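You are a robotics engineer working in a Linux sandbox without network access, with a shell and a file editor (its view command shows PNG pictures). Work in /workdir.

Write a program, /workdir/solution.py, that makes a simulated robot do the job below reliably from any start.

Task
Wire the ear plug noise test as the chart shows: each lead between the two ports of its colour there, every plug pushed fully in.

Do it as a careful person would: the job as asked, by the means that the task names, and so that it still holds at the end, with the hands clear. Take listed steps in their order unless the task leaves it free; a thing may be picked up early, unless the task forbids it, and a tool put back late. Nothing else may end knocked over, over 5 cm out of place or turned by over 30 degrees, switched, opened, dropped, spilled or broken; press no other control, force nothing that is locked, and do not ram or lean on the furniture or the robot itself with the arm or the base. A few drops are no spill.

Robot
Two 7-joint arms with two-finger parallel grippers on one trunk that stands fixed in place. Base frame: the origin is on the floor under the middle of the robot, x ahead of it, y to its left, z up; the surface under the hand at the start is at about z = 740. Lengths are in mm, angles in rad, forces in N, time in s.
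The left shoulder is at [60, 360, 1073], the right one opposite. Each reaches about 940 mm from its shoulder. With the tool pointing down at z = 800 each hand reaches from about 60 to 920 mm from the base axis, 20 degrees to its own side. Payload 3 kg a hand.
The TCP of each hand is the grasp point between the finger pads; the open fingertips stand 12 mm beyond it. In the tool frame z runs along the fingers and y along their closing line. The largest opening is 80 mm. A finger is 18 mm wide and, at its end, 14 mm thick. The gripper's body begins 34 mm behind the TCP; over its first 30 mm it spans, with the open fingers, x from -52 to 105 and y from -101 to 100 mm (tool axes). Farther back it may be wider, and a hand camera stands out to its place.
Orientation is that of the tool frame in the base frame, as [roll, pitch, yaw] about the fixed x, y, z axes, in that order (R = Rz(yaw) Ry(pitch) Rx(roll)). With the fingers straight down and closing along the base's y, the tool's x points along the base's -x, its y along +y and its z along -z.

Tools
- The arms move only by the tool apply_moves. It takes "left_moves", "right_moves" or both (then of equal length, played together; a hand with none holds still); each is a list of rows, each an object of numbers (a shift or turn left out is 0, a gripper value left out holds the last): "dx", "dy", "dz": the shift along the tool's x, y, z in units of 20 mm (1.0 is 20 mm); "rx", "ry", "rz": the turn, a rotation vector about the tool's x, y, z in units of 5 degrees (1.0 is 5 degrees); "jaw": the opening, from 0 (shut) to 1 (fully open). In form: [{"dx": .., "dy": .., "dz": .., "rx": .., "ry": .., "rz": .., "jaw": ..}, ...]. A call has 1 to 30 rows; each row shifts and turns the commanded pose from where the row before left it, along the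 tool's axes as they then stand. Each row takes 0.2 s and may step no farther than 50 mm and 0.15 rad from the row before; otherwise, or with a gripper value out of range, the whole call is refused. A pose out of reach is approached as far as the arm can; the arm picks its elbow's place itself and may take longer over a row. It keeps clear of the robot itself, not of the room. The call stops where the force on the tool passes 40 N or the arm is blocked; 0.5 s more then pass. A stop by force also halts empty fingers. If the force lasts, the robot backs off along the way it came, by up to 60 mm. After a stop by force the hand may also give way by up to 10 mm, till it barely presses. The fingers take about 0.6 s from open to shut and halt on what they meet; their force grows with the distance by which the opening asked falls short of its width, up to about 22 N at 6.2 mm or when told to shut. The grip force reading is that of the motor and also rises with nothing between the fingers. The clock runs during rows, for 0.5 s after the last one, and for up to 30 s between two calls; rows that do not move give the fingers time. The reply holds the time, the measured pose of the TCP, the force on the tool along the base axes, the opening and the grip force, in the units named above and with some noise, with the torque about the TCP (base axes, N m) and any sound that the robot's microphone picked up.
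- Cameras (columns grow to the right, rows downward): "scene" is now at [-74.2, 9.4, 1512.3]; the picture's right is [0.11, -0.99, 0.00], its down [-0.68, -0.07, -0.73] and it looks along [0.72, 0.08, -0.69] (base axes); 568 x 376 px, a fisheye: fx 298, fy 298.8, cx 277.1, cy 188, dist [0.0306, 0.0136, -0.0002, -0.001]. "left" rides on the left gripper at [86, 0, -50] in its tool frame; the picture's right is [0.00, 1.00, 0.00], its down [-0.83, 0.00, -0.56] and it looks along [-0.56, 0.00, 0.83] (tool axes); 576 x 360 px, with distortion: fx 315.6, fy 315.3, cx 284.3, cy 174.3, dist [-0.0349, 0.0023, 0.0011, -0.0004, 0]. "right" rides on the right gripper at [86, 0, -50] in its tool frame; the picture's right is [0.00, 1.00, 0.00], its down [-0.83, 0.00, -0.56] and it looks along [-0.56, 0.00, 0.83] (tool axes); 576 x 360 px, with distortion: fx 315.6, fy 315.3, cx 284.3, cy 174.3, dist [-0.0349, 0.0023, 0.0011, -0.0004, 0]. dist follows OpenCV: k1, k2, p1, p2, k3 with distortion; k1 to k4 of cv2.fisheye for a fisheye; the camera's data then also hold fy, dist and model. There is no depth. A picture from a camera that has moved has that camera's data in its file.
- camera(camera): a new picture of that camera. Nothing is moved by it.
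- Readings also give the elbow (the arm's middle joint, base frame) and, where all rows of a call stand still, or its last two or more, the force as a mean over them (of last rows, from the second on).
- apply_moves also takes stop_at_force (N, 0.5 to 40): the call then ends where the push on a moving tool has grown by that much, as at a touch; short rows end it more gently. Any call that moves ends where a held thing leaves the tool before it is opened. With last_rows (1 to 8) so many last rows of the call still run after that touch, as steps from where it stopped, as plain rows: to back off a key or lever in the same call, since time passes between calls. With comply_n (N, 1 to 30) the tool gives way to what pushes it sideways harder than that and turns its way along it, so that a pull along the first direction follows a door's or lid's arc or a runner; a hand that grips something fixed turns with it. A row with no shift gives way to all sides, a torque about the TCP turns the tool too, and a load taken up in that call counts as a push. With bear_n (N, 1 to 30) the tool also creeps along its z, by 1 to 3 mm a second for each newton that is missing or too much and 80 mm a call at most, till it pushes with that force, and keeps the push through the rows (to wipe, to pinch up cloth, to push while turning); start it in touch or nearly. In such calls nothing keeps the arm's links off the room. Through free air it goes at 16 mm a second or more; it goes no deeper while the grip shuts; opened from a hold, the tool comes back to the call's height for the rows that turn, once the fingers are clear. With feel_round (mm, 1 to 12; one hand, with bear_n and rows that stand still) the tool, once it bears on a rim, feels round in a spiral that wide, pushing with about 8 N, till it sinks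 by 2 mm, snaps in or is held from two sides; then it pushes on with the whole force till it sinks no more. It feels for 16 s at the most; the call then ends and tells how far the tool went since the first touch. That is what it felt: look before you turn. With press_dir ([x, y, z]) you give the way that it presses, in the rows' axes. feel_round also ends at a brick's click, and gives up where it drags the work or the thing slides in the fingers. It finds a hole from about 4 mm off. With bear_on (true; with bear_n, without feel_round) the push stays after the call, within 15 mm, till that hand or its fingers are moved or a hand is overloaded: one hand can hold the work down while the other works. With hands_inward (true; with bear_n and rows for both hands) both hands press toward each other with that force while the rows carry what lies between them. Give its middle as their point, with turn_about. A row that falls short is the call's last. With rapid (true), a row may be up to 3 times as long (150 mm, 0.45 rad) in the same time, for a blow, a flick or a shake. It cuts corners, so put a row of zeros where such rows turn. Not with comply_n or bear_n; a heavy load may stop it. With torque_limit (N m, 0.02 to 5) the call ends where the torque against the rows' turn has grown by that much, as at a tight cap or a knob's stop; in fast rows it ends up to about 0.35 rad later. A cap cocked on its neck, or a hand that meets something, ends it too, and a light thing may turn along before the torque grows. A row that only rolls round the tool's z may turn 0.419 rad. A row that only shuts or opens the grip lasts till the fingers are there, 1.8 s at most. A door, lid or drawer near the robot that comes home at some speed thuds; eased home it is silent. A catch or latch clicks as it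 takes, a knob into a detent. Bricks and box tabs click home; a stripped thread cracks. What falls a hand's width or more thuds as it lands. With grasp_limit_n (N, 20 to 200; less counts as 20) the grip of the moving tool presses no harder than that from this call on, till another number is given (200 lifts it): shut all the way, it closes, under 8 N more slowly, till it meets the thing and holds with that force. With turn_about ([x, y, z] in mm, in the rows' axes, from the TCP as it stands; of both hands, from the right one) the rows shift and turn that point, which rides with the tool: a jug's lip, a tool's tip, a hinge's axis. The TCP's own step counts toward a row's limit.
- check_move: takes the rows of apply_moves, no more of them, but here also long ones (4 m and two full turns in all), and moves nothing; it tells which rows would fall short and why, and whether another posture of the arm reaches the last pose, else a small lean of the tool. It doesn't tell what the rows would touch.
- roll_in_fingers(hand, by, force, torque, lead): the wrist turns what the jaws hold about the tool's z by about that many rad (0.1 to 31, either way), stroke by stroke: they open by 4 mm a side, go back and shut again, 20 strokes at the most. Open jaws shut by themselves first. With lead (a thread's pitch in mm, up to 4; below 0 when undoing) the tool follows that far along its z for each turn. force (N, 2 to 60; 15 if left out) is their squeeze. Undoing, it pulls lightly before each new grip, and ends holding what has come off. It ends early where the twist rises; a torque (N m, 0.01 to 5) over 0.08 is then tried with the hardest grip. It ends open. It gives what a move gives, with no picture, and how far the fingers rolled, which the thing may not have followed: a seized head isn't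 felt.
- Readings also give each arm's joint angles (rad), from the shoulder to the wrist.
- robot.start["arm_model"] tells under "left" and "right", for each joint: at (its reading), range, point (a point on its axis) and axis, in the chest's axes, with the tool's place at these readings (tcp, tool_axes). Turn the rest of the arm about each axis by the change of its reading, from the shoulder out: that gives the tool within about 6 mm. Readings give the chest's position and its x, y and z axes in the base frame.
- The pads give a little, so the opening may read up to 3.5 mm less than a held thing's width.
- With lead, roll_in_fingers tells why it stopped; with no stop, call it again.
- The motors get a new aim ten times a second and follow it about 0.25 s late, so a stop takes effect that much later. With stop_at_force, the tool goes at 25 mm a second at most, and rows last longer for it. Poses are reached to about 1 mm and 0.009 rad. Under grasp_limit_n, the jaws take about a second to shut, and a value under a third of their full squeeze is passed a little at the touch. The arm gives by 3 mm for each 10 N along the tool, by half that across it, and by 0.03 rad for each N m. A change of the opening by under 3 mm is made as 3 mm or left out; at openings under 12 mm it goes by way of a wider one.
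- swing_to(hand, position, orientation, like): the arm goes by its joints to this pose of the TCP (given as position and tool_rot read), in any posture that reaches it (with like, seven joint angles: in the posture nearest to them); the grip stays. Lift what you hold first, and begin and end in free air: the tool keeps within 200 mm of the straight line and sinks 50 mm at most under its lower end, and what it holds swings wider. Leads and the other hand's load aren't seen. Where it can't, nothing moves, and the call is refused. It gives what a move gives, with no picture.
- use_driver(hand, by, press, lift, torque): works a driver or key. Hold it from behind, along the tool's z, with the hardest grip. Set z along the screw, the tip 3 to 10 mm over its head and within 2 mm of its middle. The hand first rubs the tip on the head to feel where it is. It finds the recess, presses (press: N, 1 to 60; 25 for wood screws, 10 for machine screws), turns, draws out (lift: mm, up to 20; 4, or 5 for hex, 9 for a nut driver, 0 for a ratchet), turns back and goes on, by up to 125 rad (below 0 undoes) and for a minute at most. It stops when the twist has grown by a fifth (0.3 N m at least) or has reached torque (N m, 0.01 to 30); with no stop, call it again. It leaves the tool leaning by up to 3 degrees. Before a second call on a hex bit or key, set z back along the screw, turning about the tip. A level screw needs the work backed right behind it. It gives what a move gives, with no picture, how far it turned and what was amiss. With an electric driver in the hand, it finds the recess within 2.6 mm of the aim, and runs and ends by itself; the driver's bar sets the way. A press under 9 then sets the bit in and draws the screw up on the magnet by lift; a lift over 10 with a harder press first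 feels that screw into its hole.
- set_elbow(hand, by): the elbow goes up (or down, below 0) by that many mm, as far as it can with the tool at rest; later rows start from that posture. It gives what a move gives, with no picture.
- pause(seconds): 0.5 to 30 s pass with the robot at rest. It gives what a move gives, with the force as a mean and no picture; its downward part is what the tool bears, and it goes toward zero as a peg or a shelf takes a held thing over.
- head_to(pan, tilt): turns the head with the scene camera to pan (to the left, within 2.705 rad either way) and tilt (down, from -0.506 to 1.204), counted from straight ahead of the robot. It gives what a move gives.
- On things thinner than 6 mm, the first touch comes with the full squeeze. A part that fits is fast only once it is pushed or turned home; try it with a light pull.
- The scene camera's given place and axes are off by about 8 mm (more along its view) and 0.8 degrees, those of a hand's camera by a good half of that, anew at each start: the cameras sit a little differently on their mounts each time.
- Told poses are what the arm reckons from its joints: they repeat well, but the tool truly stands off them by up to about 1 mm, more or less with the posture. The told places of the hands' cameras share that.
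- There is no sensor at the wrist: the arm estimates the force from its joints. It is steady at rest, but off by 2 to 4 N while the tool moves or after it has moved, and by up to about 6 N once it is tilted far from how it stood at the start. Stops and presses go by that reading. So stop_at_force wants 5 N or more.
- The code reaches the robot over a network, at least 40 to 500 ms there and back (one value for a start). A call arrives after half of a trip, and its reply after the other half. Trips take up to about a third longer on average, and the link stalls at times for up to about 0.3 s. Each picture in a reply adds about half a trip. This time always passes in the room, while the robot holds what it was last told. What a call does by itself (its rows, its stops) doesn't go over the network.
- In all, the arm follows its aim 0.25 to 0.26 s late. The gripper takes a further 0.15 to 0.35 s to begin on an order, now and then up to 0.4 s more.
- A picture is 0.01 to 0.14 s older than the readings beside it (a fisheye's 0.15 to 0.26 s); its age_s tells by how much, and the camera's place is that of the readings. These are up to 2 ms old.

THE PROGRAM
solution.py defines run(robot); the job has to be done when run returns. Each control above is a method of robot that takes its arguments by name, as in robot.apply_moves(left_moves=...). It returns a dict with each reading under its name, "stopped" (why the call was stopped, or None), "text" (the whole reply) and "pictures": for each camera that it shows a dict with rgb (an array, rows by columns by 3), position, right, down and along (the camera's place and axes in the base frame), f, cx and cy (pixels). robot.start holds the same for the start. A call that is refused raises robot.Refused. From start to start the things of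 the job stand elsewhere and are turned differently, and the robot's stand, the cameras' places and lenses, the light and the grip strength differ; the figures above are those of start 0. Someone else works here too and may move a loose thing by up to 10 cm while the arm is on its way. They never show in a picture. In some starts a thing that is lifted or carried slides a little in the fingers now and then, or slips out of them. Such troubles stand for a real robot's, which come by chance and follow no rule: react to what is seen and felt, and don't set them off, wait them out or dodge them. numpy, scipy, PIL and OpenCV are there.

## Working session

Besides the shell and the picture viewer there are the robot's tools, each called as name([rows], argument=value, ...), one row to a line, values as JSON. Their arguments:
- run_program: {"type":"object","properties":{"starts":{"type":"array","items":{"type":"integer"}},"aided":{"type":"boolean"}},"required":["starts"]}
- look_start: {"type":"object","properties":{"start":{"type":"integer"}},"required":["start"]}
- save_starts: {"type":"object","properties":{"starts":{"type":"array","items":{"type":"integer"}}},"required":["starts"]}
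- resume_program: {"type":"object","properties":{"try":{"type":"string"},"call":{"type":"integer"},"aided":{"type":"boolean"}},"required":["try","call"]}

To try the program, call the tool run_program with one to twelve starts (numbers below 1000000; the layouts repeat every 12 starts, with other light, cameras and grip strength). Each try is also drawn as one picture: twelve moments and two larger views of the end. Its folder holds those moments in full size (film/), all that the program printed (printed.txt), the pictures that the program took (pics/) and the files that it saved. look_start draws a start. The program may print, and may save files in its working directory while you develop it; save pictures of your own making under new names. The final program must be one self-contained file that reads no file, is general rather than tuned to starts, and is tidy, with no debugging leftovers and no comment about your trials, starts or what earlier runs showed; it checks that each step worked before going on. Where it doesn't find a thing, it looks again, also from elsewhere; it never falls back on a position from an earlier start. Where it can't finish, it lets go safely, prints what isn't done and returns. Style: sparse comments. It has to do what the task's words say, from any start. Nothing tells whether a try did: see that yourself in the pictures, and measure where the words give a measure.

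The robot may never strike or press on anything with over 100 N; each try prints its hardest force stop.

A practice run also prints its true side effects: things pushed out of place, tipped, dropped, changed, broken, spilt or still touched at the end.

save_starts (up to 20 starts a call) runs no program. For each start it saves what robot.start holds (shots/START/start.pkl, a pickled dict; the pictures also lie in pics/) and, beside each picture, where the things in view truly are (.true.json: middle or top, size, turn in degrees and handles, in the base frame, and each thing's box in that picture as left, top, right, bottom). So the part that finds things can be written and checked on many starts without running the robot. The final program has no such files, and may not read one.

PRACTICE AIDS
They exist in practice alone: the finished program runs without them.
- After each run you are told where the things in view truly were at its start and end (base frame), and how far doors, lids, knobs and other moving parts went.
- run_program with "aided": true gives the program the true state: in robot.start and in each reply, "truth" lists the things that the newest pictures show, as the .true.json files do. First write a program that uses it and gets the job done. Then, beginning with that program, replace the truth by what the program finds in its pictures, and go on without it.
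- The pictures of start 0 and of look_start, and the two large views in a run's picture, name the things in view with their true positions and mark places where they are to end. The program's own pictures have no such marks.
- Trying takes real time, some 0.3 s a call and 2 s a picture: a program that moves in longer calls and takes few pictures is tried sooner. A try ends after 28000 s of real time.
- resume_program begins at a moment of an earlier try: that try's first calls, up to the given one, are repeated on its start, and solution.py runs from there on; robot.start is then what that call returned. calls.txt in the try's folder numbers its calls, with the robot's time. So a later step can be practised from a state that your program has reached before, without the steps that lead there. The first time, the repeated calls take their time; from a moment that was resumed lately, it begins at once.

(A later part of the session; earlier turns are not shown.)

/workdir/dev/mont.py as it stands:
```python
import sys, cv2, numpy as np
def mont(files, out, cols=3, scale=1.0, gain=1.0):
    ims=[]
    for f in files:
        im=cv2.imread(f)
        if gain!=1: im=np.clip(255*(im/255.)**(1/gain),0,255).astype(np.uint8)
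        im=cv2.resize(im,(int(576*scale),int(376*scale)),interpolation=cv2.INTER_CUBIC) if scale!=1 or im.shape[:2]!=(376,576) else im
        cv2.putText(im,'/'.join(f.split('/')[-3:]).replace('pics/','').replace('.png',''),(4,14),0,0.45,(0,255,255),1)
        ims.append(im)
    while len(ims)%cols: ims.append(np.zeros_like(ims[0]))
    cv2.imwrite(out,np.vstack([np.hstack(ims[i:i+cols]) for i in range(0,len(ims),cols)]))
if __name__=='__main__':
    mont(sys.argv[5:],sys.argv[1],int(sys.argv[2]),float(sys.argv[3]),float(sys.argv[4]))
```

run_program(starts=[168,169,170,171,172,173,174,175,176,177,178,179])

```text
start 168: the program ran to its end; ended at 1128 s after 602 calls; force stops 0; side effects: none; picture: runs/048_start168/film.png
truly, at the start (base frame, mm): yellow lead middle [608.0, 286.0, 743.0]; yellow plug middle [785.0, 436.0, 746.0], turned -47.0 degrees; yellow plug middle [431.0, 136.0, 746.0], turned 126.0 degrees; blue lead middle [584.0, 114.0, 743.0]; blue plug middle [767.0, 268.0, 747.0], turned 130.0 degrees; blue plug middle [404.0, -45.0, 747.0], turned -49.0 degrees; red lead middle [714.0, 208.0, 743.0]; red plug middle [885.0, 376.0, 747.0], turned 134.0 degrees; red plug middle [542.0, 40.0, 747.0], turned -45.0 degrees; green lead middle [569.0, 220.0, 743.0]; green plug middle [738.0, 377.0, 746.0], turned -47.0 degrees; green plug middle [400.0, 65.0, 746.0], turned 132.0 degrees; wiring chart middle [771.0, -34.0, 934.0], turned -136.0 degrees; battery pack middle [511.0, -115.0, 784.0], turned -138.0 degrees; level meter middle [638.0, 6.0, 799.0], turned -135.0 degrees; test ear block middle [788.0, 146.0, 787.0], turned -135.0 degrees
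truly, at the end (base frame, mm): yellow lead middle [675.0, 275.0, 761.0]; yellow plug middle [843.0, 289.0, 780.0], turned 45.0 degrees; yellow plug middle [647.0, 107.0, 780.0], turned -121.0 degrees; blue lead middle [618.0, 210.0, 761.0]; blue plug middle [771.0, 205.0, 780.0], turned 45.0 degrees; blue plug middle [616.0, 65.0, 780.0], turned -135.0 degrees; red lead middle [571.0, 176.0, 759.0]; red plug middle [728.0, 163.0, 780.0], turned -135.0 degrees; red plug middle [579.0, 28.0, 780.0], turned -135.0 degrees; green lead middle [426.0, 53.0, 772.0]; green plug middle [466.0, -71.0, 779.0], turned -127.0 degrees; green plug middle [535.0, -2.0, 779.0], turned 167.0 degrees; battery pack middle [515.0, -121.0, 784.0], turned -135.0 degrees; level meter middle [639.0, 5.0, 799.0], turned -135.0 degrees; wiring chart middle [771.0, -34.0, 934.0], turned -136.0 degrees
Setback: the blue lead is not in the fingers
All eight plugs are seated.

start 169: the program ran to its end; ended at 1073 s after 646 calls; force stops 2, the hardest at 40 N; side effects: none; picture: runs/048_start169/film.png
truly, at the start (base frame, mm): yellow lead middle [709.0, 293.0, 743.0]; yellow plug middle [827.0, 492.0, 746.0], turned -24.0 degrees; yellow plug middle [597.0, 91.0, 746.0], turned -31.0 degrees; blue lead middle [603.0, 168.0, 744.0]; blue plug middle [814.0, 282.0, 747.0], turned -67.0 degrees; blue plug middle [410.0, 28.0, 747.0], turned 128.0 degrees; red lead middle [702.0, 249.0, 744.0]; red plug middle [890.0, 398.0, 747.0], turned 126.0 degrees; red plug middle [537.0, 76.0, 747.0], turned -38.0 degrees; green lead middle [604.0, 272.0, 743.0]; green plug middle [721.0, 462.0, 746.0], turned 159.0 degrees; green plug middle [444.0, 109.0, 746.0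], turned 125.0 degrees; wiring chart middle [752.0, -48.0, 934.0], turned -134.0 degrees; level meter middle [674.0, 41.0, 799.0], turned -135.0 degrees; battery pack middle [527.0, -82.0, 784.0], turned -139.0 degrees; test ear block middle [796.0, 189.0, 787.0], turned -134.0 degrees
truly, at the end (base frame, mm): yellow lead middle [696.0, 281.0, 761.0]; yellow plug middle [873.0, 319.0, 780.0], turned -133.0 degrees; yellow plug middle [681.0, 143.0, 780.0], turned -135.0 degrees; blue lead middle [626.0, 238.0, 761.0]; blue plug middle [795.0, 231.0, 780.0], turned -135.0 degrees; blue plug middle [651.0, 100.0, 780.0], turned -135.0 degrees; red lead middle [617.0, 223.0, 763.0]; red plug middle [754.0, 188.0, 780.0], turned -135.0 degrees; red plug middle [614.0, 63.0, 780.0], turned -136.0 degrees; green lead middle [455.0, 83.0, 764.0]; green plug middle [570.0, 34.0, 780.0], turned 15.0 degrees; green plug middle [489.0, -47.0, 779.0], turned -129.0 degrees; battery pack middle [539.0, -98.0, 784.0], turned -135.0 degrees; level meter middle [674.0, 40.0, 799.0], turned -135.0 degrees; wiring chart middle [752.0, -48.0, 934.0], turned -134.0 degrees
Setback: the hand did not get to where it was sent
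Setback: the fingers met something above the table
All eight plugs are seated.

start 170: the program ran to its end; ended at 1139 s after 573 calls; force stops 2, the hardest at 40 N; side effects: none; picture: runs/048_start170/film.png
truly, at the start (base frame, mm): yellow lead middle [641.0, 246.0, 743.0]; yellow plug middle [818.0, 395.0, 746.0], turned -41.0 degrees; yellow plug middle [466.0, 95.0, 746.0], turned -40.0 degrees; blue lead middle [639.0, 127.0, 744.0]; blue plug middle [828.0, 274.0, 747.0], turned 130.0 degrees; blue plug middle [459.0, -28.0, 747.0], turned -47.0 degrees; red lead middle [725.0, 227.0, 743.0]; red plug middle [890.0, 401.0, 747.0], turned 137.0 degrees; red plug middle [563.0, 50.0, 747.0], turned -45.0 degrees; green lead middle [553.0, 197.0, 744.0]; green plug middle [735.0, 338.0, 746.0], turned -52.0 degrees; green plug middle [376.0, 50.0, 746.0], turned 129.0 degrees; battery pack middle [561.0, -117.0, 784.0], turned -124.0 degrees; level meter middle [697.0, 9.0, 799.0], turned -134.0 degrees; wiring chart middle [844.0, -23.0, 934.0], turned -135.0 degrees
truly, at the end (base frame, mm): yellow lead middle [733.0, 267.0, 770.0]; yellow plug middle [908.0, 284.0, 780.0], turned -133.0 degrees; yellow plug middle [713.0, 104.0, 780.0], turned 55.0 degrees; blue lead middle [672.0, 207.0, 760.0]; blue plug middle [842.0, 207.0, 780.0], turned -135.0 degrees; blue plug middle [682.0, 61.0, 780.0], turned -135.0 degrees; red lead middle [652.0, 188.0, 758.0]; red plug middle [800.0, 164.0, 780.0], turned 45.0 degrees; red plug middle [646.0, 24.0, 780.0], turned 45.0 degrees; green lead middle [469.0, -10.0, 760.0]; green plug middle [525.0, -81.0, 779.0], turned -132.0 degrees; green plug middle [602.0, -6.0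, 780.0], turned -139.0 degrees; battery pack middle [575.0, -132.0, 784.0], turned -135.0 degrees; level meter middle [705.0, 1.0, 799.0], turned -135.0 degrees; wiring chart middle [844.0, -23.0, 934.0], turned -135.0 degrees
All eight plugs are seated.

start 171: the program ran to its end; ended at 1135 s after 554 calls; force stops 2, the hardest at 40 N; side effects: none; picture: runs/048_start171/film.png
truly, at the start (base frame, mm): yellow lead middle [638.0, 269.0, 743.0]; yellow plug middle [800.0, 434.0, 746.0], turned -41.0 degrees; yellow plug middle [475.0, 103.0, 746.0], turned 131.0 degrees; blue lead middle [618.0, 67.0, 743.0]; blue plug middle [787.0, 237.0, 747.0], turned 135.0 degrees; blue plug middle [450.0, -104.0, 747.0], turned -44.0 degrees; red lead middle [631.0, 187.0, 743.0]; red plug middle [795.0, 362.0, 747.0], turned 135.0 degrees; red plug middle [467.0, 12.0, 747.0], turned -40.0 degrees; green lead middle [548.0, 144.0, 743.0]; green plug middle [710.0, 307.0, 746.0], turned -44.0 degrees; green plug middle [385.0, -18.0, 746.0], turned 134.0 degrees; wiring chart middle [808.0, -59.0, 934.0], turned -135.0 degrees; battery pack middle [544.0, -162.0, 784.0], turned -135.0 degrees; level meter middle [664.0, -26.0, 799.0], turned -141.0 degrees; test ear block middle [810.0, 110.0, 787.0], turned -139.0 degrees
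truly, at the end (base frame, mm): yellow lead middle [686.0, 178.0, 777.0]; yellow plug middle [866.0, 241.0, 780.0], turned -134.0 degrees; yellow plug middle [679.0, 68.0, 780.0], turned -137.0 degrees; blue lead middle [637.0, 183.0, 763.0]; blue plug middle [798.0, 162.0, 780.0], turned -135.0 degrees; blue plug middle [648.0, 25.0, 780.0], turned -135.0 degrees; red lead middle [595.0, 141.0, 758.0]; red plug middle [756.0, 120.0, 780.0], turned -135.0 degrees; red plug middle [611.0, -11.0, 780.0], turned -136.0 degrees; green lead middle [531.0, 22.0, 773.0]; green plug middle [496.0, -111.0, 780.0], turned -138.0 degrees; green plug middle [566.0, -40.0, 779.0], turned 78.0 degrees; battery pack middle [544.0, -163.0, 784.0], turned -135.0 degrees; level meter middle [671.0, -34.0, 799.0], turned -135.0 degrees; wiring chart middle [808.0, -59.0, 934.0], turned -135.0 degrees
All eight plugs are seated.

start 172: the program ran to its end; ended at 927 s after 531 calls; force stops 2, the hardest at 40 N; side effects: yellow lead a on the floor; yellow lead b on the floor; picture: runs/048_start172/film.png
truly, at the start (base frame, mm): yellow lead middle [621.0, 267.0, 743.0]; yellow plug middle [804.0, 410.0, 746.0], turned -49.0 degrees; yellow plug middle [438.0, 125.0, 746.0], turned 123.0 degrees; blue lead middle [673.0, 108.0, 743.0]; blue plug middle [842.0, 278.0, 747.0], turned 135.0 degrees; blue plug middle [506.0, -64.0, 747.0], turned -44.0 degrees; red lead middle [645.0, 158.0, 743.0]; red plug middle [817.0, 326.0, 747.0], turned 132.0 degrees; red plug middle [473.0, -9.0, 747.0], turned -42.0 degrees; green lead middle [566.0, 159.0, 743.0]; green plug middle [733.0, 316.0, 746.0], turned -46.0 degrees; green plug middle [398.0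, 2.0, 746.0], turned 133.0 degrees; battery pack middle [579.0, -127.0, 784.0], turned -135.0 degrees; level meter middle [693.0, 16.0, 799.0], turned -141.0 degrees; test ear block middle [844.0, 150.0, 787.0], turned -134.0 degrees
truly, at the end (base frame, mm): yellow lead middle [548.0, 316.0, 5.0]; yellow plug middle [341.0, 383.0, 6.0], turned 59.0 degrees; blue lead middle [694.0, 232.0, 762.0]; blue plug middle [682.0, 61.0, 780.0], turned -134.0 degrees; red lead middle [633.0, 179.0, 758.0]; red plug middle [794.0, 162.0, 780.0], turned 38.0 degrees; red plug middle [646.0, 24.0, 780.0], turned -138.0 degrees; green lead middle [472.0, -14.0, 758.0]; green plug middle [530.0, -77.0, 779.0], turned -129.0 degrees; green plug middle [602.0, -5.0, 779.0], turned -169.0 degrees; battery pack middle [580.0, -127.0, 784.0], turned -135.0 degrees; level meter middle [706.0, 1.0, 799.0], turned -135.0 degrees; wiring chart middle [883.0, 10.0, 934.0], turned -134.0 degrees
Setback: the fingers met something above the table
Not done: no plug is seated in speaker INPUT, level meter TONE

start 173: the program ran to its end; ended at 1233 s after 670 calls; force stops 0; side effects: none; picture: runs/048_start173/film.png
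truly, at the start (base frame, mm): yellow lead middle [578.0, 261.0, 743.0]; yellow plug middle [754.0, 411.0, 746.0], turned -51.0 degrees; yellow plug middle [416.0, 95.0, 746.0], turned 134.0 degrees; blue lead middle [620.0, 146.0, 743.0]; blue plug middle [792.0, 312.0, 747.0], turned 134.0 degrees; blue plug middle [448.0, -23.0, 747.0], turned -45.0 degrees; red lead middle [550.0, 137.0, 743.0]; red plug middle [715.0, 312.0, 747.0], turned 133.0 degrees; red plug middle [386.0, -37.0, 747.0], turned -20.0 degrees; green lead middle [466.0, 190.0, 743.0]; green plug middle [617.0, 363.0, 746.0], turned -41.0 degrees; green plug middle [318.0, 14.0, 746.0], turned 140.0 degrees; battery pack middle [497.0, -120.0, 784.0], turned -130.0 degrees; level meter middle [638.0, 5.0, 799.0], turned -135.0 degrees; wiring chart middle [775.0, -24.0, 934.0], turned -135.0 degrees; test ear block middle [774.0, 152.0, 787.0], turned -139.0 degrees
truly, at the end (base frame, mm): yellow lead middle [670.0, 271.0, 759.0]; yellow plug middle [843.0, 289.0, 779.0], turned -128.0 degrees; yellow plug middle [646.0, 107.0, 780.0], turned -141.0 degrees; blue lead middle [616.0, 170.0, 764.0]; blue plug middle [766.0, 200.0, 780.0], turned -135.0 degrees; blue plug middle [615.0, 64.0, 780.0], turned -134.0 degrees; red lead middle [561.0, 178.0, 758.0]; red plug middle [722.0, 158.0, 780.0], turned 38.0 degrees; red plug middle [579.0, 28.0, 780.0], turned -138.0 degrees; green lead middle [408.0, 41.0, 758.0]; green plug middle [534.0, -1.0, 779.0], turned 29.0 degrees; green plug middle [456.0, -81.0, 779.0], turned 56.0 degrees; battery pack middle [506.0, -131.0, 784.0], turned -135.0 degrees; level meter middle [639.0, 5.0, 799.0], turned -135.0 degrees; wiring chart middle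 [775.0, -24.0, 934.0], turned -135.0 degrees
Setback: the fingers met something above the table
Setback: the hand did not get to where it was sent
Setback: the hand did not get to where it was sent
All eight plugs are seated.

start 174: the program ran to its end; ended at 2536 s after 1234 calls; force stops 7, the hardest at 54 N; side effects: none; picture: runs/048_start174/film.png
truly, at the start (base frame, mm): yellow lead middle [681.0, 269.0, 743.0]; yellow plug middle [832.0, 445.0, 746.0], turned -42.0 degrees; yellow plug middle [533.0, 91.0, 746.0], turned 135.0 degrees; blue lead middle [684.0, 117.0, 743.0]; blue plug middle [850.0, 290.0, 747.0], turned 126.0 degrees; blue plug middle [518.0, -56.0, 748.0], turned -34.0 degrees; red lead middle [658.0, 167.0, 743.0]; red plug middle [834.0, 329.0, 747.0], turned 130.0 degrees; red plug middle [482.0, 4.0, 747.0], turned -37.0 degrees; green lead middle [615.0, 154.0, 747.0]; green plug middle [642.0, 99.0, 746.0], turned -55.0 degrees; green plug middle [467.0, 33.0, 746.0], turned -40.0 degrees; battery pack middle [579.0, -127.0, 784.0], turned -135.0 degrees; level meter middle [709.0, 5.0, 799.0], turned -135.0 degrees
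truly, at the end (base frame, mm): yellow lead middle [738.0, 272.0, 780.0]; yellow plug middle [880.0, 308.0, 780.0], turned 55.0 degrees; yellow plug middle [718.0, 107.0, 780.0], turned -134.0 degrees; blue lead middle [661.0, 189.0, 777.0]; blue plug middle [825.0, 188.0, 780.0], turned -134.0 degrees; blue plug middle [687.0, 64.0, 780.0], turned 46.0 degrees; red lead middle [642.0, 178.0, 759.0]; red plug middle [782.0, 147.0, 780.0], turned 44.0 degrees; red plug middle [650.0, 28.0, 780.0], turned -137.0 degrees; green lead middle [549.0, 60.0, 770.0]; green plug middle [606.0, -1.0, 780.0], turned -143.0 degrees; green plug middle [530.0, -77.0, 780.0], turned 44.0 degrees; tone speaker middle [934.0, 273.0, 816.0], turned -124.0 degrees; test ear block middle [842.0, 128.0, 787.0], turned -135.0 degrees; wiring chart middle [844.0, -23.0, 934.0], turned -135.0 degrees; level meter middle [710.0, 5.0, 799.0], turned -135.0 degrees
Setback: the green lead is not in the fingers
Setback: the green lead is not in the fingers
Setback: the green lead is not in the fingers
Setback: the green lead is not in the fingers
Setback: the green lead is not in the fingers
Setback: the green lead is not in the fingers
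Setback: the yellow lead is not in the fingers
Setback: the fingers met something at the speaker INPUT socket
Setback: the hand did not get to where it was sent
Setback: the fingers met something above the table
Setback: the yellow lead is not in the fingers
Setback: the yellow lead can't be taken where it was meant to be
Setback: the yellow plug has slipped in the fingers
Setback: the yellow lead can't be taken where it was meant to be
Setback: the yellow lead can't be taken where it was meant to be
Setback: the yellow lead can't be taken where it was meant to be
Setback: the hand did not get to where it was sent
Setback: the yellow lead is not in the fingers
Not done: no plug is seated in speaker INPUT

start 175: the program ran to its end; ended at 1085 s after 618 calls; force stops 0; side effects: none; picture: runs/048_start175/film.png
truly, at the start (base frame, mm): yellow lead middle [585.0, 152.0, 743.0]; yellow plug middle [754.0, 311.0, 746.0], turned -44.0 degrees; yellow plug middle [416.0, -7.0, 746.0], turned 129.0 degrees; blue lead middle [634.0, 41.0, 743.0]; blue plug middle [808.0, 206.0, 747.0], turned 133.0 degrees; blue plug middle [462.0, -127.0, 747.0], turned -46.0 degrees; red lead middle [689.0, 122.0, 743.0]; red plug middle [857.0, 294.0, 747.0], turned 134.0 degrees; red plug middle [522.0, -49.0, 747.0], turned -41.0 degrees; green lead middle [595.0, 86.0, 743.0]; green plug middle [761.0, 244.0, 746.0], turned -46.0 degrees; green plug middle [427.0, -71.0, 746.0], turned 133.0 degrees; wiring chart middle [844.0, -94.0, 934.0], turned -135.0 degrees; battery pack middle [559.0, -191.0, 784.0], turned -144.0 degrees; level meter middle [709.0, -65.0, 799.0], turned -135.0 degrees; test ear block middle [841.0, 88.0, 787.0], turned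 -128.0 degrees
truly, at the end (base frame, mm): yellow lead middle [744.0, 203.0, 764.0]; yellow plug middle [919.0, 225.0, 780.0], turned -129.0 degrees; yellow plug middle [717.0, 37.0, 780.0], turned 51.0 degrees; blue lead middle [675.0, 148.0, 762.0]; blue plug middle [843.0, 138.0, 780.0], turned -135.0 degrees; blue plug middle [687.0, -6.0, 780.0], turned -135.0 degrees; red lead middle [634.0, 109.0, 759.0]; red plug middle [801.0, 96.0, 780.0], turned -134.0 degrees; red plug middle [650.0, -43.0, 780.0], turned -137.0 degrees; green lead middle [471.0, -51.0, 768.0]; green plug middle [523.0, -155.0, 779.0], turned -131.0 degrees; green plug middle [606.0, -72.0, 780.0], turned -141.0 degrees; battery pack middle [572.0, -205.0, 784.0], turned -135.0 degrees; level meter middle [710.0, -66.0, 799.0], turned -135.0 degrees; wiring chart middle [844.0, -94.0, 934.0], turned -135.0 degrees
Setback: the blue plug missed the level meter LEFT socket
All eight plugs are seated.

start 176: the program ran to its end; ended at 1051 s after 520 calls; force stops 0; side effects: none; picture: runs/048_start176/film.png
truly, at the start (base frame, mm): yellow lead middle [622.0, 189.0, 743.0]; yellow plug middle [782.0, 357.0, 746.0], turned -41.0 degrees; yellow plug middle [462.0, 21.0, 746.0], turned 132.0 degrees; blue lead middle [645.0, 61.0, 743.0]; blue plug middle [822.0, 223.0, 747.0], turned 132.0 degrees; blue plug middle [470.0, -104.0, 747.0], turned -47.0 degrees; red lead middle [746.0, 122.0, 743.0]; red plug middle [905.0, 302.0, 747.0], turned 137.0 degrees; red plug middle [588.0, -59.0, 747.0], turned -38.0 degrees; green lead middle [666.0, 171.0, 743.0]; green plug middle [828.0, 334.0, 746.0], turned -44.0 degrees; green plug middle [504.0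, 9.0, 746.0], turned 134.0 degrees; wiring chart middle [844.0, -94.0, 934.0], turned -135.0 degrees; level meter middle [709.0, -65.0, 799.0], turned -135.0 degrees; battery pack middle [568.0, -201.0, 784.0], turned -143.0 degrees; test ear block middle [838.0, 77.0, 787.0], turned -136.0 degrees
truly, at the end (base frame, mm): yellow lead middle [733.0, 197.0, 759.0]; yellow plug middle [903.0, 208.0, 780.0], turned -130.0 degrees; yellow plug middle [717.0, 37.0, 780.0], turned -141.0 degrees; blue lead middle [666.0, 138.0, 760.0]; blue plug middle [833.0, 126.0, 780.0], turned -134.0 degrees; blue plug middle [686.0, -6.0, 780.0], turned -137.0 degrees; red lead middle [628.0, 104.0, 760.0]; red plug middle [789.0, 84.0, 780.0], turned -135.0 degrees; red plug middle [649.0, -43.0, 780.0], turned -135.0 degrees; green lead middle [518.0, -21.0, 759.0]; green plug middle [520.0, -157.0, 780.0], turned -138.0 degrees; green plug middle [605.0, -72.0, 780.0], turned -151.0 degrees; battery pack middle [570.0, -208.0, 784.0], turned -135.0 degrees; level meter middle [710.0, -66.0, 799.0], turned -135.0 degrees; wiring chart middle [844.0, -94.0, 934.0], turned -135.0 degrees
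All eight plugs are seated.

start 177: the program ran to its end; ended at 925 s after 512 calls; force stops 0; side effects: none; picture: runs/048_start177/film.png
truly, at the start (base frame, mm): yellow lead middle [492.0, 218.0, 743.0]; yellow plug middle [657.0, 381.0, 746.0], turned -42.0 degrees; yellow plug middle [327.0, 55.0, 746.0], turned 130.0 degrees; blue lead middle [583.0, 109.0, 743.0]; blue plug middle [765.0, 266.0, 747.0], turned 130.0 degrees; blue plug middle [403.0, -49.0, 747.0], turned -48.0 degrees; red lead middle [544.0, 129.0, 743.0]; red plug middle [722.0, 290.0, 747.0], turned 130.0 degrees; red plug middle [366.0, -32.0, 747.0], turned -45.0 degrees; green lead middle [598.0, 246.0, 743.0]; green plug middle [752.0, 415.0, 746.0], turned -42.0 degrees; green plug middle [442.0, 77.0, 746.0], turned 137.0 degrees; battery pack middle [489.0, -106.0, 784.0], turned -135.0 degrees; level meter middle [620.0, 20.0, 799.0], turned -138.0 degrees; wiring chart middle [755.0, -35.0, 934.0], turned -135.0 degrees; tone speaker middle [874.0, 260.0, 816.0], turned -130.0 degrees
truly, at the end (base frame, mm): yellow lead middle [669.0, 269.0, 763.0]; yellow plug middle [844.0, 290.0, 780.0], turned -133.0 degrees; yellow plug middle [642.0, 104.0, 780.0], turned 61.0 degrees; blue lead middle [603.0, 217.0, 760.0]; blue plug middle [770.0, 206.0, 780.0], turned -135.0 degrees; blue plug middle [612.0, 60.0, 780.0], turned -133.0 degrees; red lead middle [561.0, 176.0, 759.0]; red plug middle [728.0, 163.0, 780.0], turned 43.0 degrees; red plug middle [575.0, 24.0, 780.0], turned 47.0 degrees; green lead middle [399.0, 10.0, 769.0]; green plug middle [457.0, -79.0, 779.0], turned -132.0 degrees; green plug middle [530.0, -5.0, 779.0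], turned -158.0 degrees; battery pack middle [507.0, -130.0, 784.0], turned -135.0 degrees; level meter middle [635.0, 1.0, 799.0], turned -135.0 degrees; wiring chart middle [755.0, -35.0, 934.0], turned -135.0 degrees
All eight plugs are seated.

start 178: the program ran to its end; ended at 1075 s after 571 calls; force stops 3, the hardest at 40 N; side effects: none; picture: runs/048_start178/film.png
truly, at the start (base frame, mm): yellow lead middle [678.0, 253.0, 743.0]; yellow plug middle [871.0, 381.0, 746.0], turned -55.0 degrees; yellow plug middle [485.0, 124.0, 746.0], turned 119.0 degrees; blue lead middle [655.0, 104.0, 743.0]; blue plug middle [812.0, 285.0, 747.0], turned 139.0 degrees; blue plug middle [499.0, -79.0, 747.0], turned -40.0 degrees; red lead middle [599.0, 118.0, 743.0]; red plug middle [772.0, 284.0, 747.0], turned 129.0 degrees; red plug middle [438.0, -60.0, 747.0], turned -42.0 degrees; green lead middle [543.0, 181.0, 743.0]; green plug middle [720.0, 327.0, 746.0], turned -50.0 degrees; green plug middle [365.0, 35.0, 746.0], turned 129.0 degrees; wiring chart middle [808.0, -58.0, 934.0], turned -135.0 degrees; battery pack middle [548.0, -151.0, 784.0], turned -135.0 degrees; level meter middle [665.0, -8.0, 799.0], turned -130.0 degrees; test ear block middle [808.0, 136.0, 787.0], turned -137.0 degrees
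truly, at the end (base frame, mm): yellow lead middle [711.0, 238.0, 761.0]; yellow plug middle [890.0, 266.0, 780.0], turned -135.0 degrees; yellow plug middle [690.0, 79.0, 780.0], turned 52.0 degrees; blue lead middle [675.0, 205.0, 764.0]; blue plug middle [811.0, 176.0, 780.0], turned -135.0 degrees; blue plug middle [659.0, 37.0, 780.0], turned -135.0 degrees; red lead middle [606.0, 152.0, 758.0]; red plug middle [769.0, 134.0, 780.0], turned 44.0 degrees; red plug middle [621.0, 0.0, 780.0], turned -136.0 degrees; green lead middle [446.0, -33.0, 761.0]; green plug middle [502.0, -104.0, 780.0], turned -136.0 degrees; green plug middle [578.0, -29.0, 779.0], turned -163.0 degrees; battery pack middle [552.0, -155.0, 784.0], turned -135.0 degrees; level meter middle [682.0, -23.0, 799.0], turned -135.0 degrees; wiring chart middle [808.0, -58.0, 934.0], turned -135.0 degrees
All eight plugs are seated.

start 179: the program ran to its end; ended at 1118 s after 573 calls; force stops 2, the hardest at 42 N; side effects: none; picture: runs/048_start179/film.png
truly, at the start (base frame, mm): yellow lead middle [684.0, 219.0, 743.0]; yellow plug middle [861.0, 370.0, 746.0], turned -46.0 degrees; yellow plug middle [508.0, 68.0, 746.0], turned 125.0 degrees; blue lead middle [639.0, 38.0, 743.0]; blue plug middle [839.0, 170.0, 747.0], turned -60.0 degrees; blue plug middle [453.0, -113.0, 747.0], turned 132.0 degrees; red lead middle [727.0, 147.0, 743.0]; red plug middle [913.0, 299.0, 747.0], turned 125.0 degrees; red plug middle [542.0, -6.0, 747.0], turned -34.0 degrees; green lead middle [581.0, 96.0, 743.0]; green plug middle [755.0, 246.0, 746.0], turned -49.0 degrees; green plug middle [407.0, -53.0, 746.0], turned 130.0 degrees; battery pack middle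 [558.0, -183.0, 784.0], turned -133.0 degrees; level meter middle [697.0, -52.0, 799.0], turned -129.0 degrees; wiring chart middle [854.0, -87.0, 934.0], turned -135.0 degrees
truly, at the end (base frame, mm): yellow lead middle [739.0, 201.0, 765.0]; yellow plug middle [913.0, 219.0, 780.0], turned -130.0 degrees; yellow plug middle [719.0, 38.0, 780.0], turned 54.0 degrees; blue lead middle [669.0, 144.0, 760.0]; blue plug middle [836.0, 131.0, 780.0], turned -135.0 degrees; blue plug middle [688.0, -5.0, 780.0], turned -136.0 degrees; red lead middle [645.0, 119.0, 767.0]; red plug middle [794.0, 88.0, 780.0], turned -136.0 degrees; red plug middle [651.0, -42.0, 780.0], turned 44.0 degrees; green lead middle [493.0, -41.0, 760.0]; green plug middle [525.0, -153.0, 779.0], turned -127.0 degrees; green plug middle [607.0, -71.0, 780.0], turned 63.0 degrees; battery pack middle [575.0, -203.0, 784.0], turned -135.0 degrees; level meter middle [711.0, -65.0, 799.0], turned -135.0 degrees; wiring chart middle [854.0, -87.0, 934.0], turned -135.0 degrees
Setback: the blue lead is not in the fingers
Setback: the green lead is not in the fingers
All eight plugs are seated.
```

```bash
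cd /workdir && cmp solution.py runs/048_start172/solution.py && echo same && python3 dev/mont.py /tmp/m.png 4 0.55 1.4 $(ls runs/048_start172/pics/*_left.png | sort -V | sed -n '23,200p' | awk 'NR%4==1' | head -16) $(ls runs/048_start174/pics/*_left.png | sort -V | tail -12 | awk 'NR%3==0')
```

```text
same
```

View /tmp/m.png

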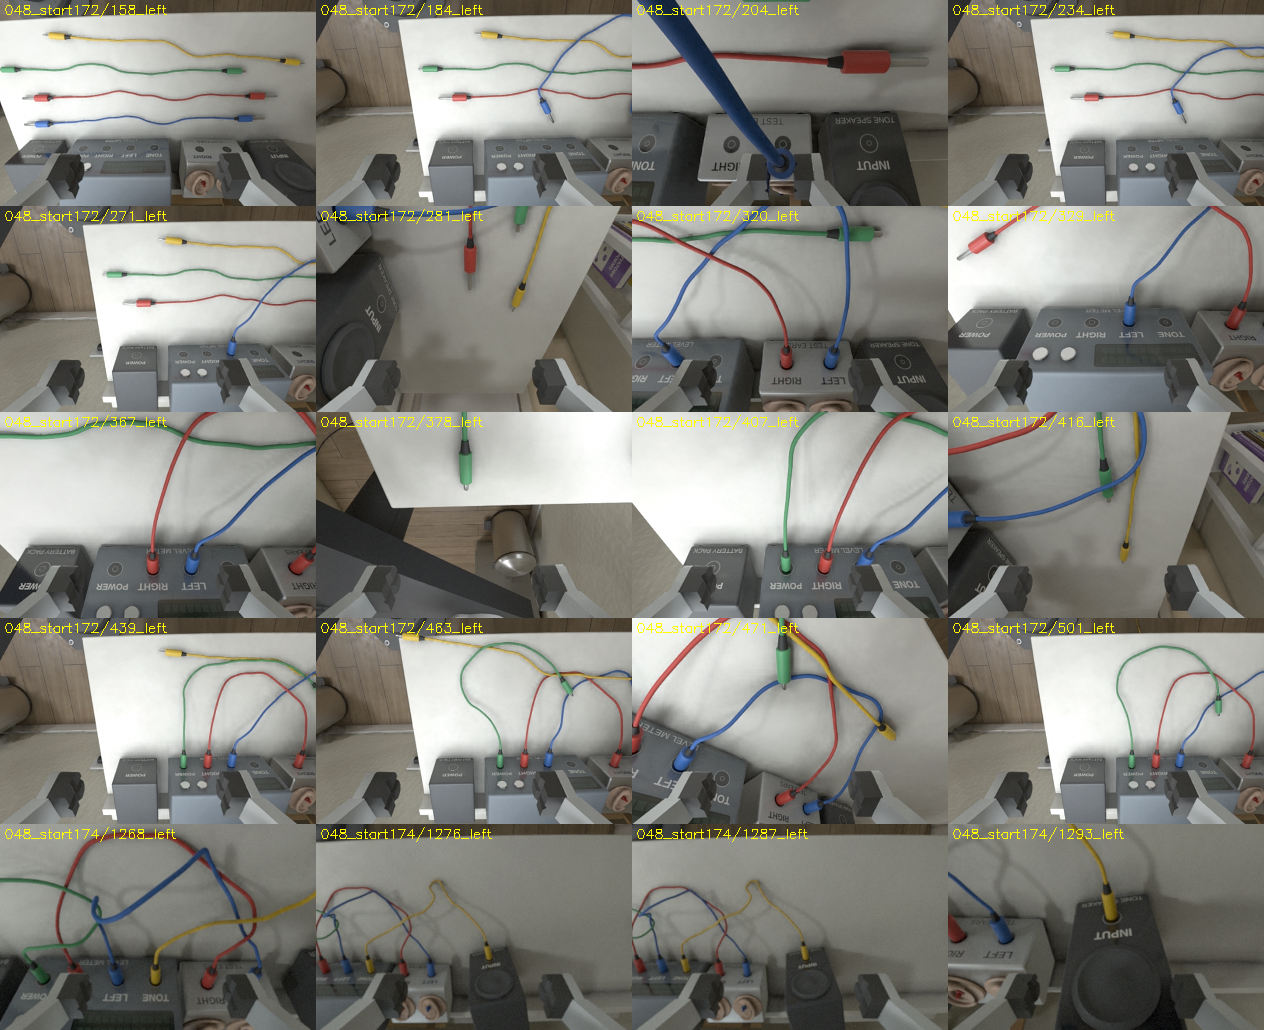

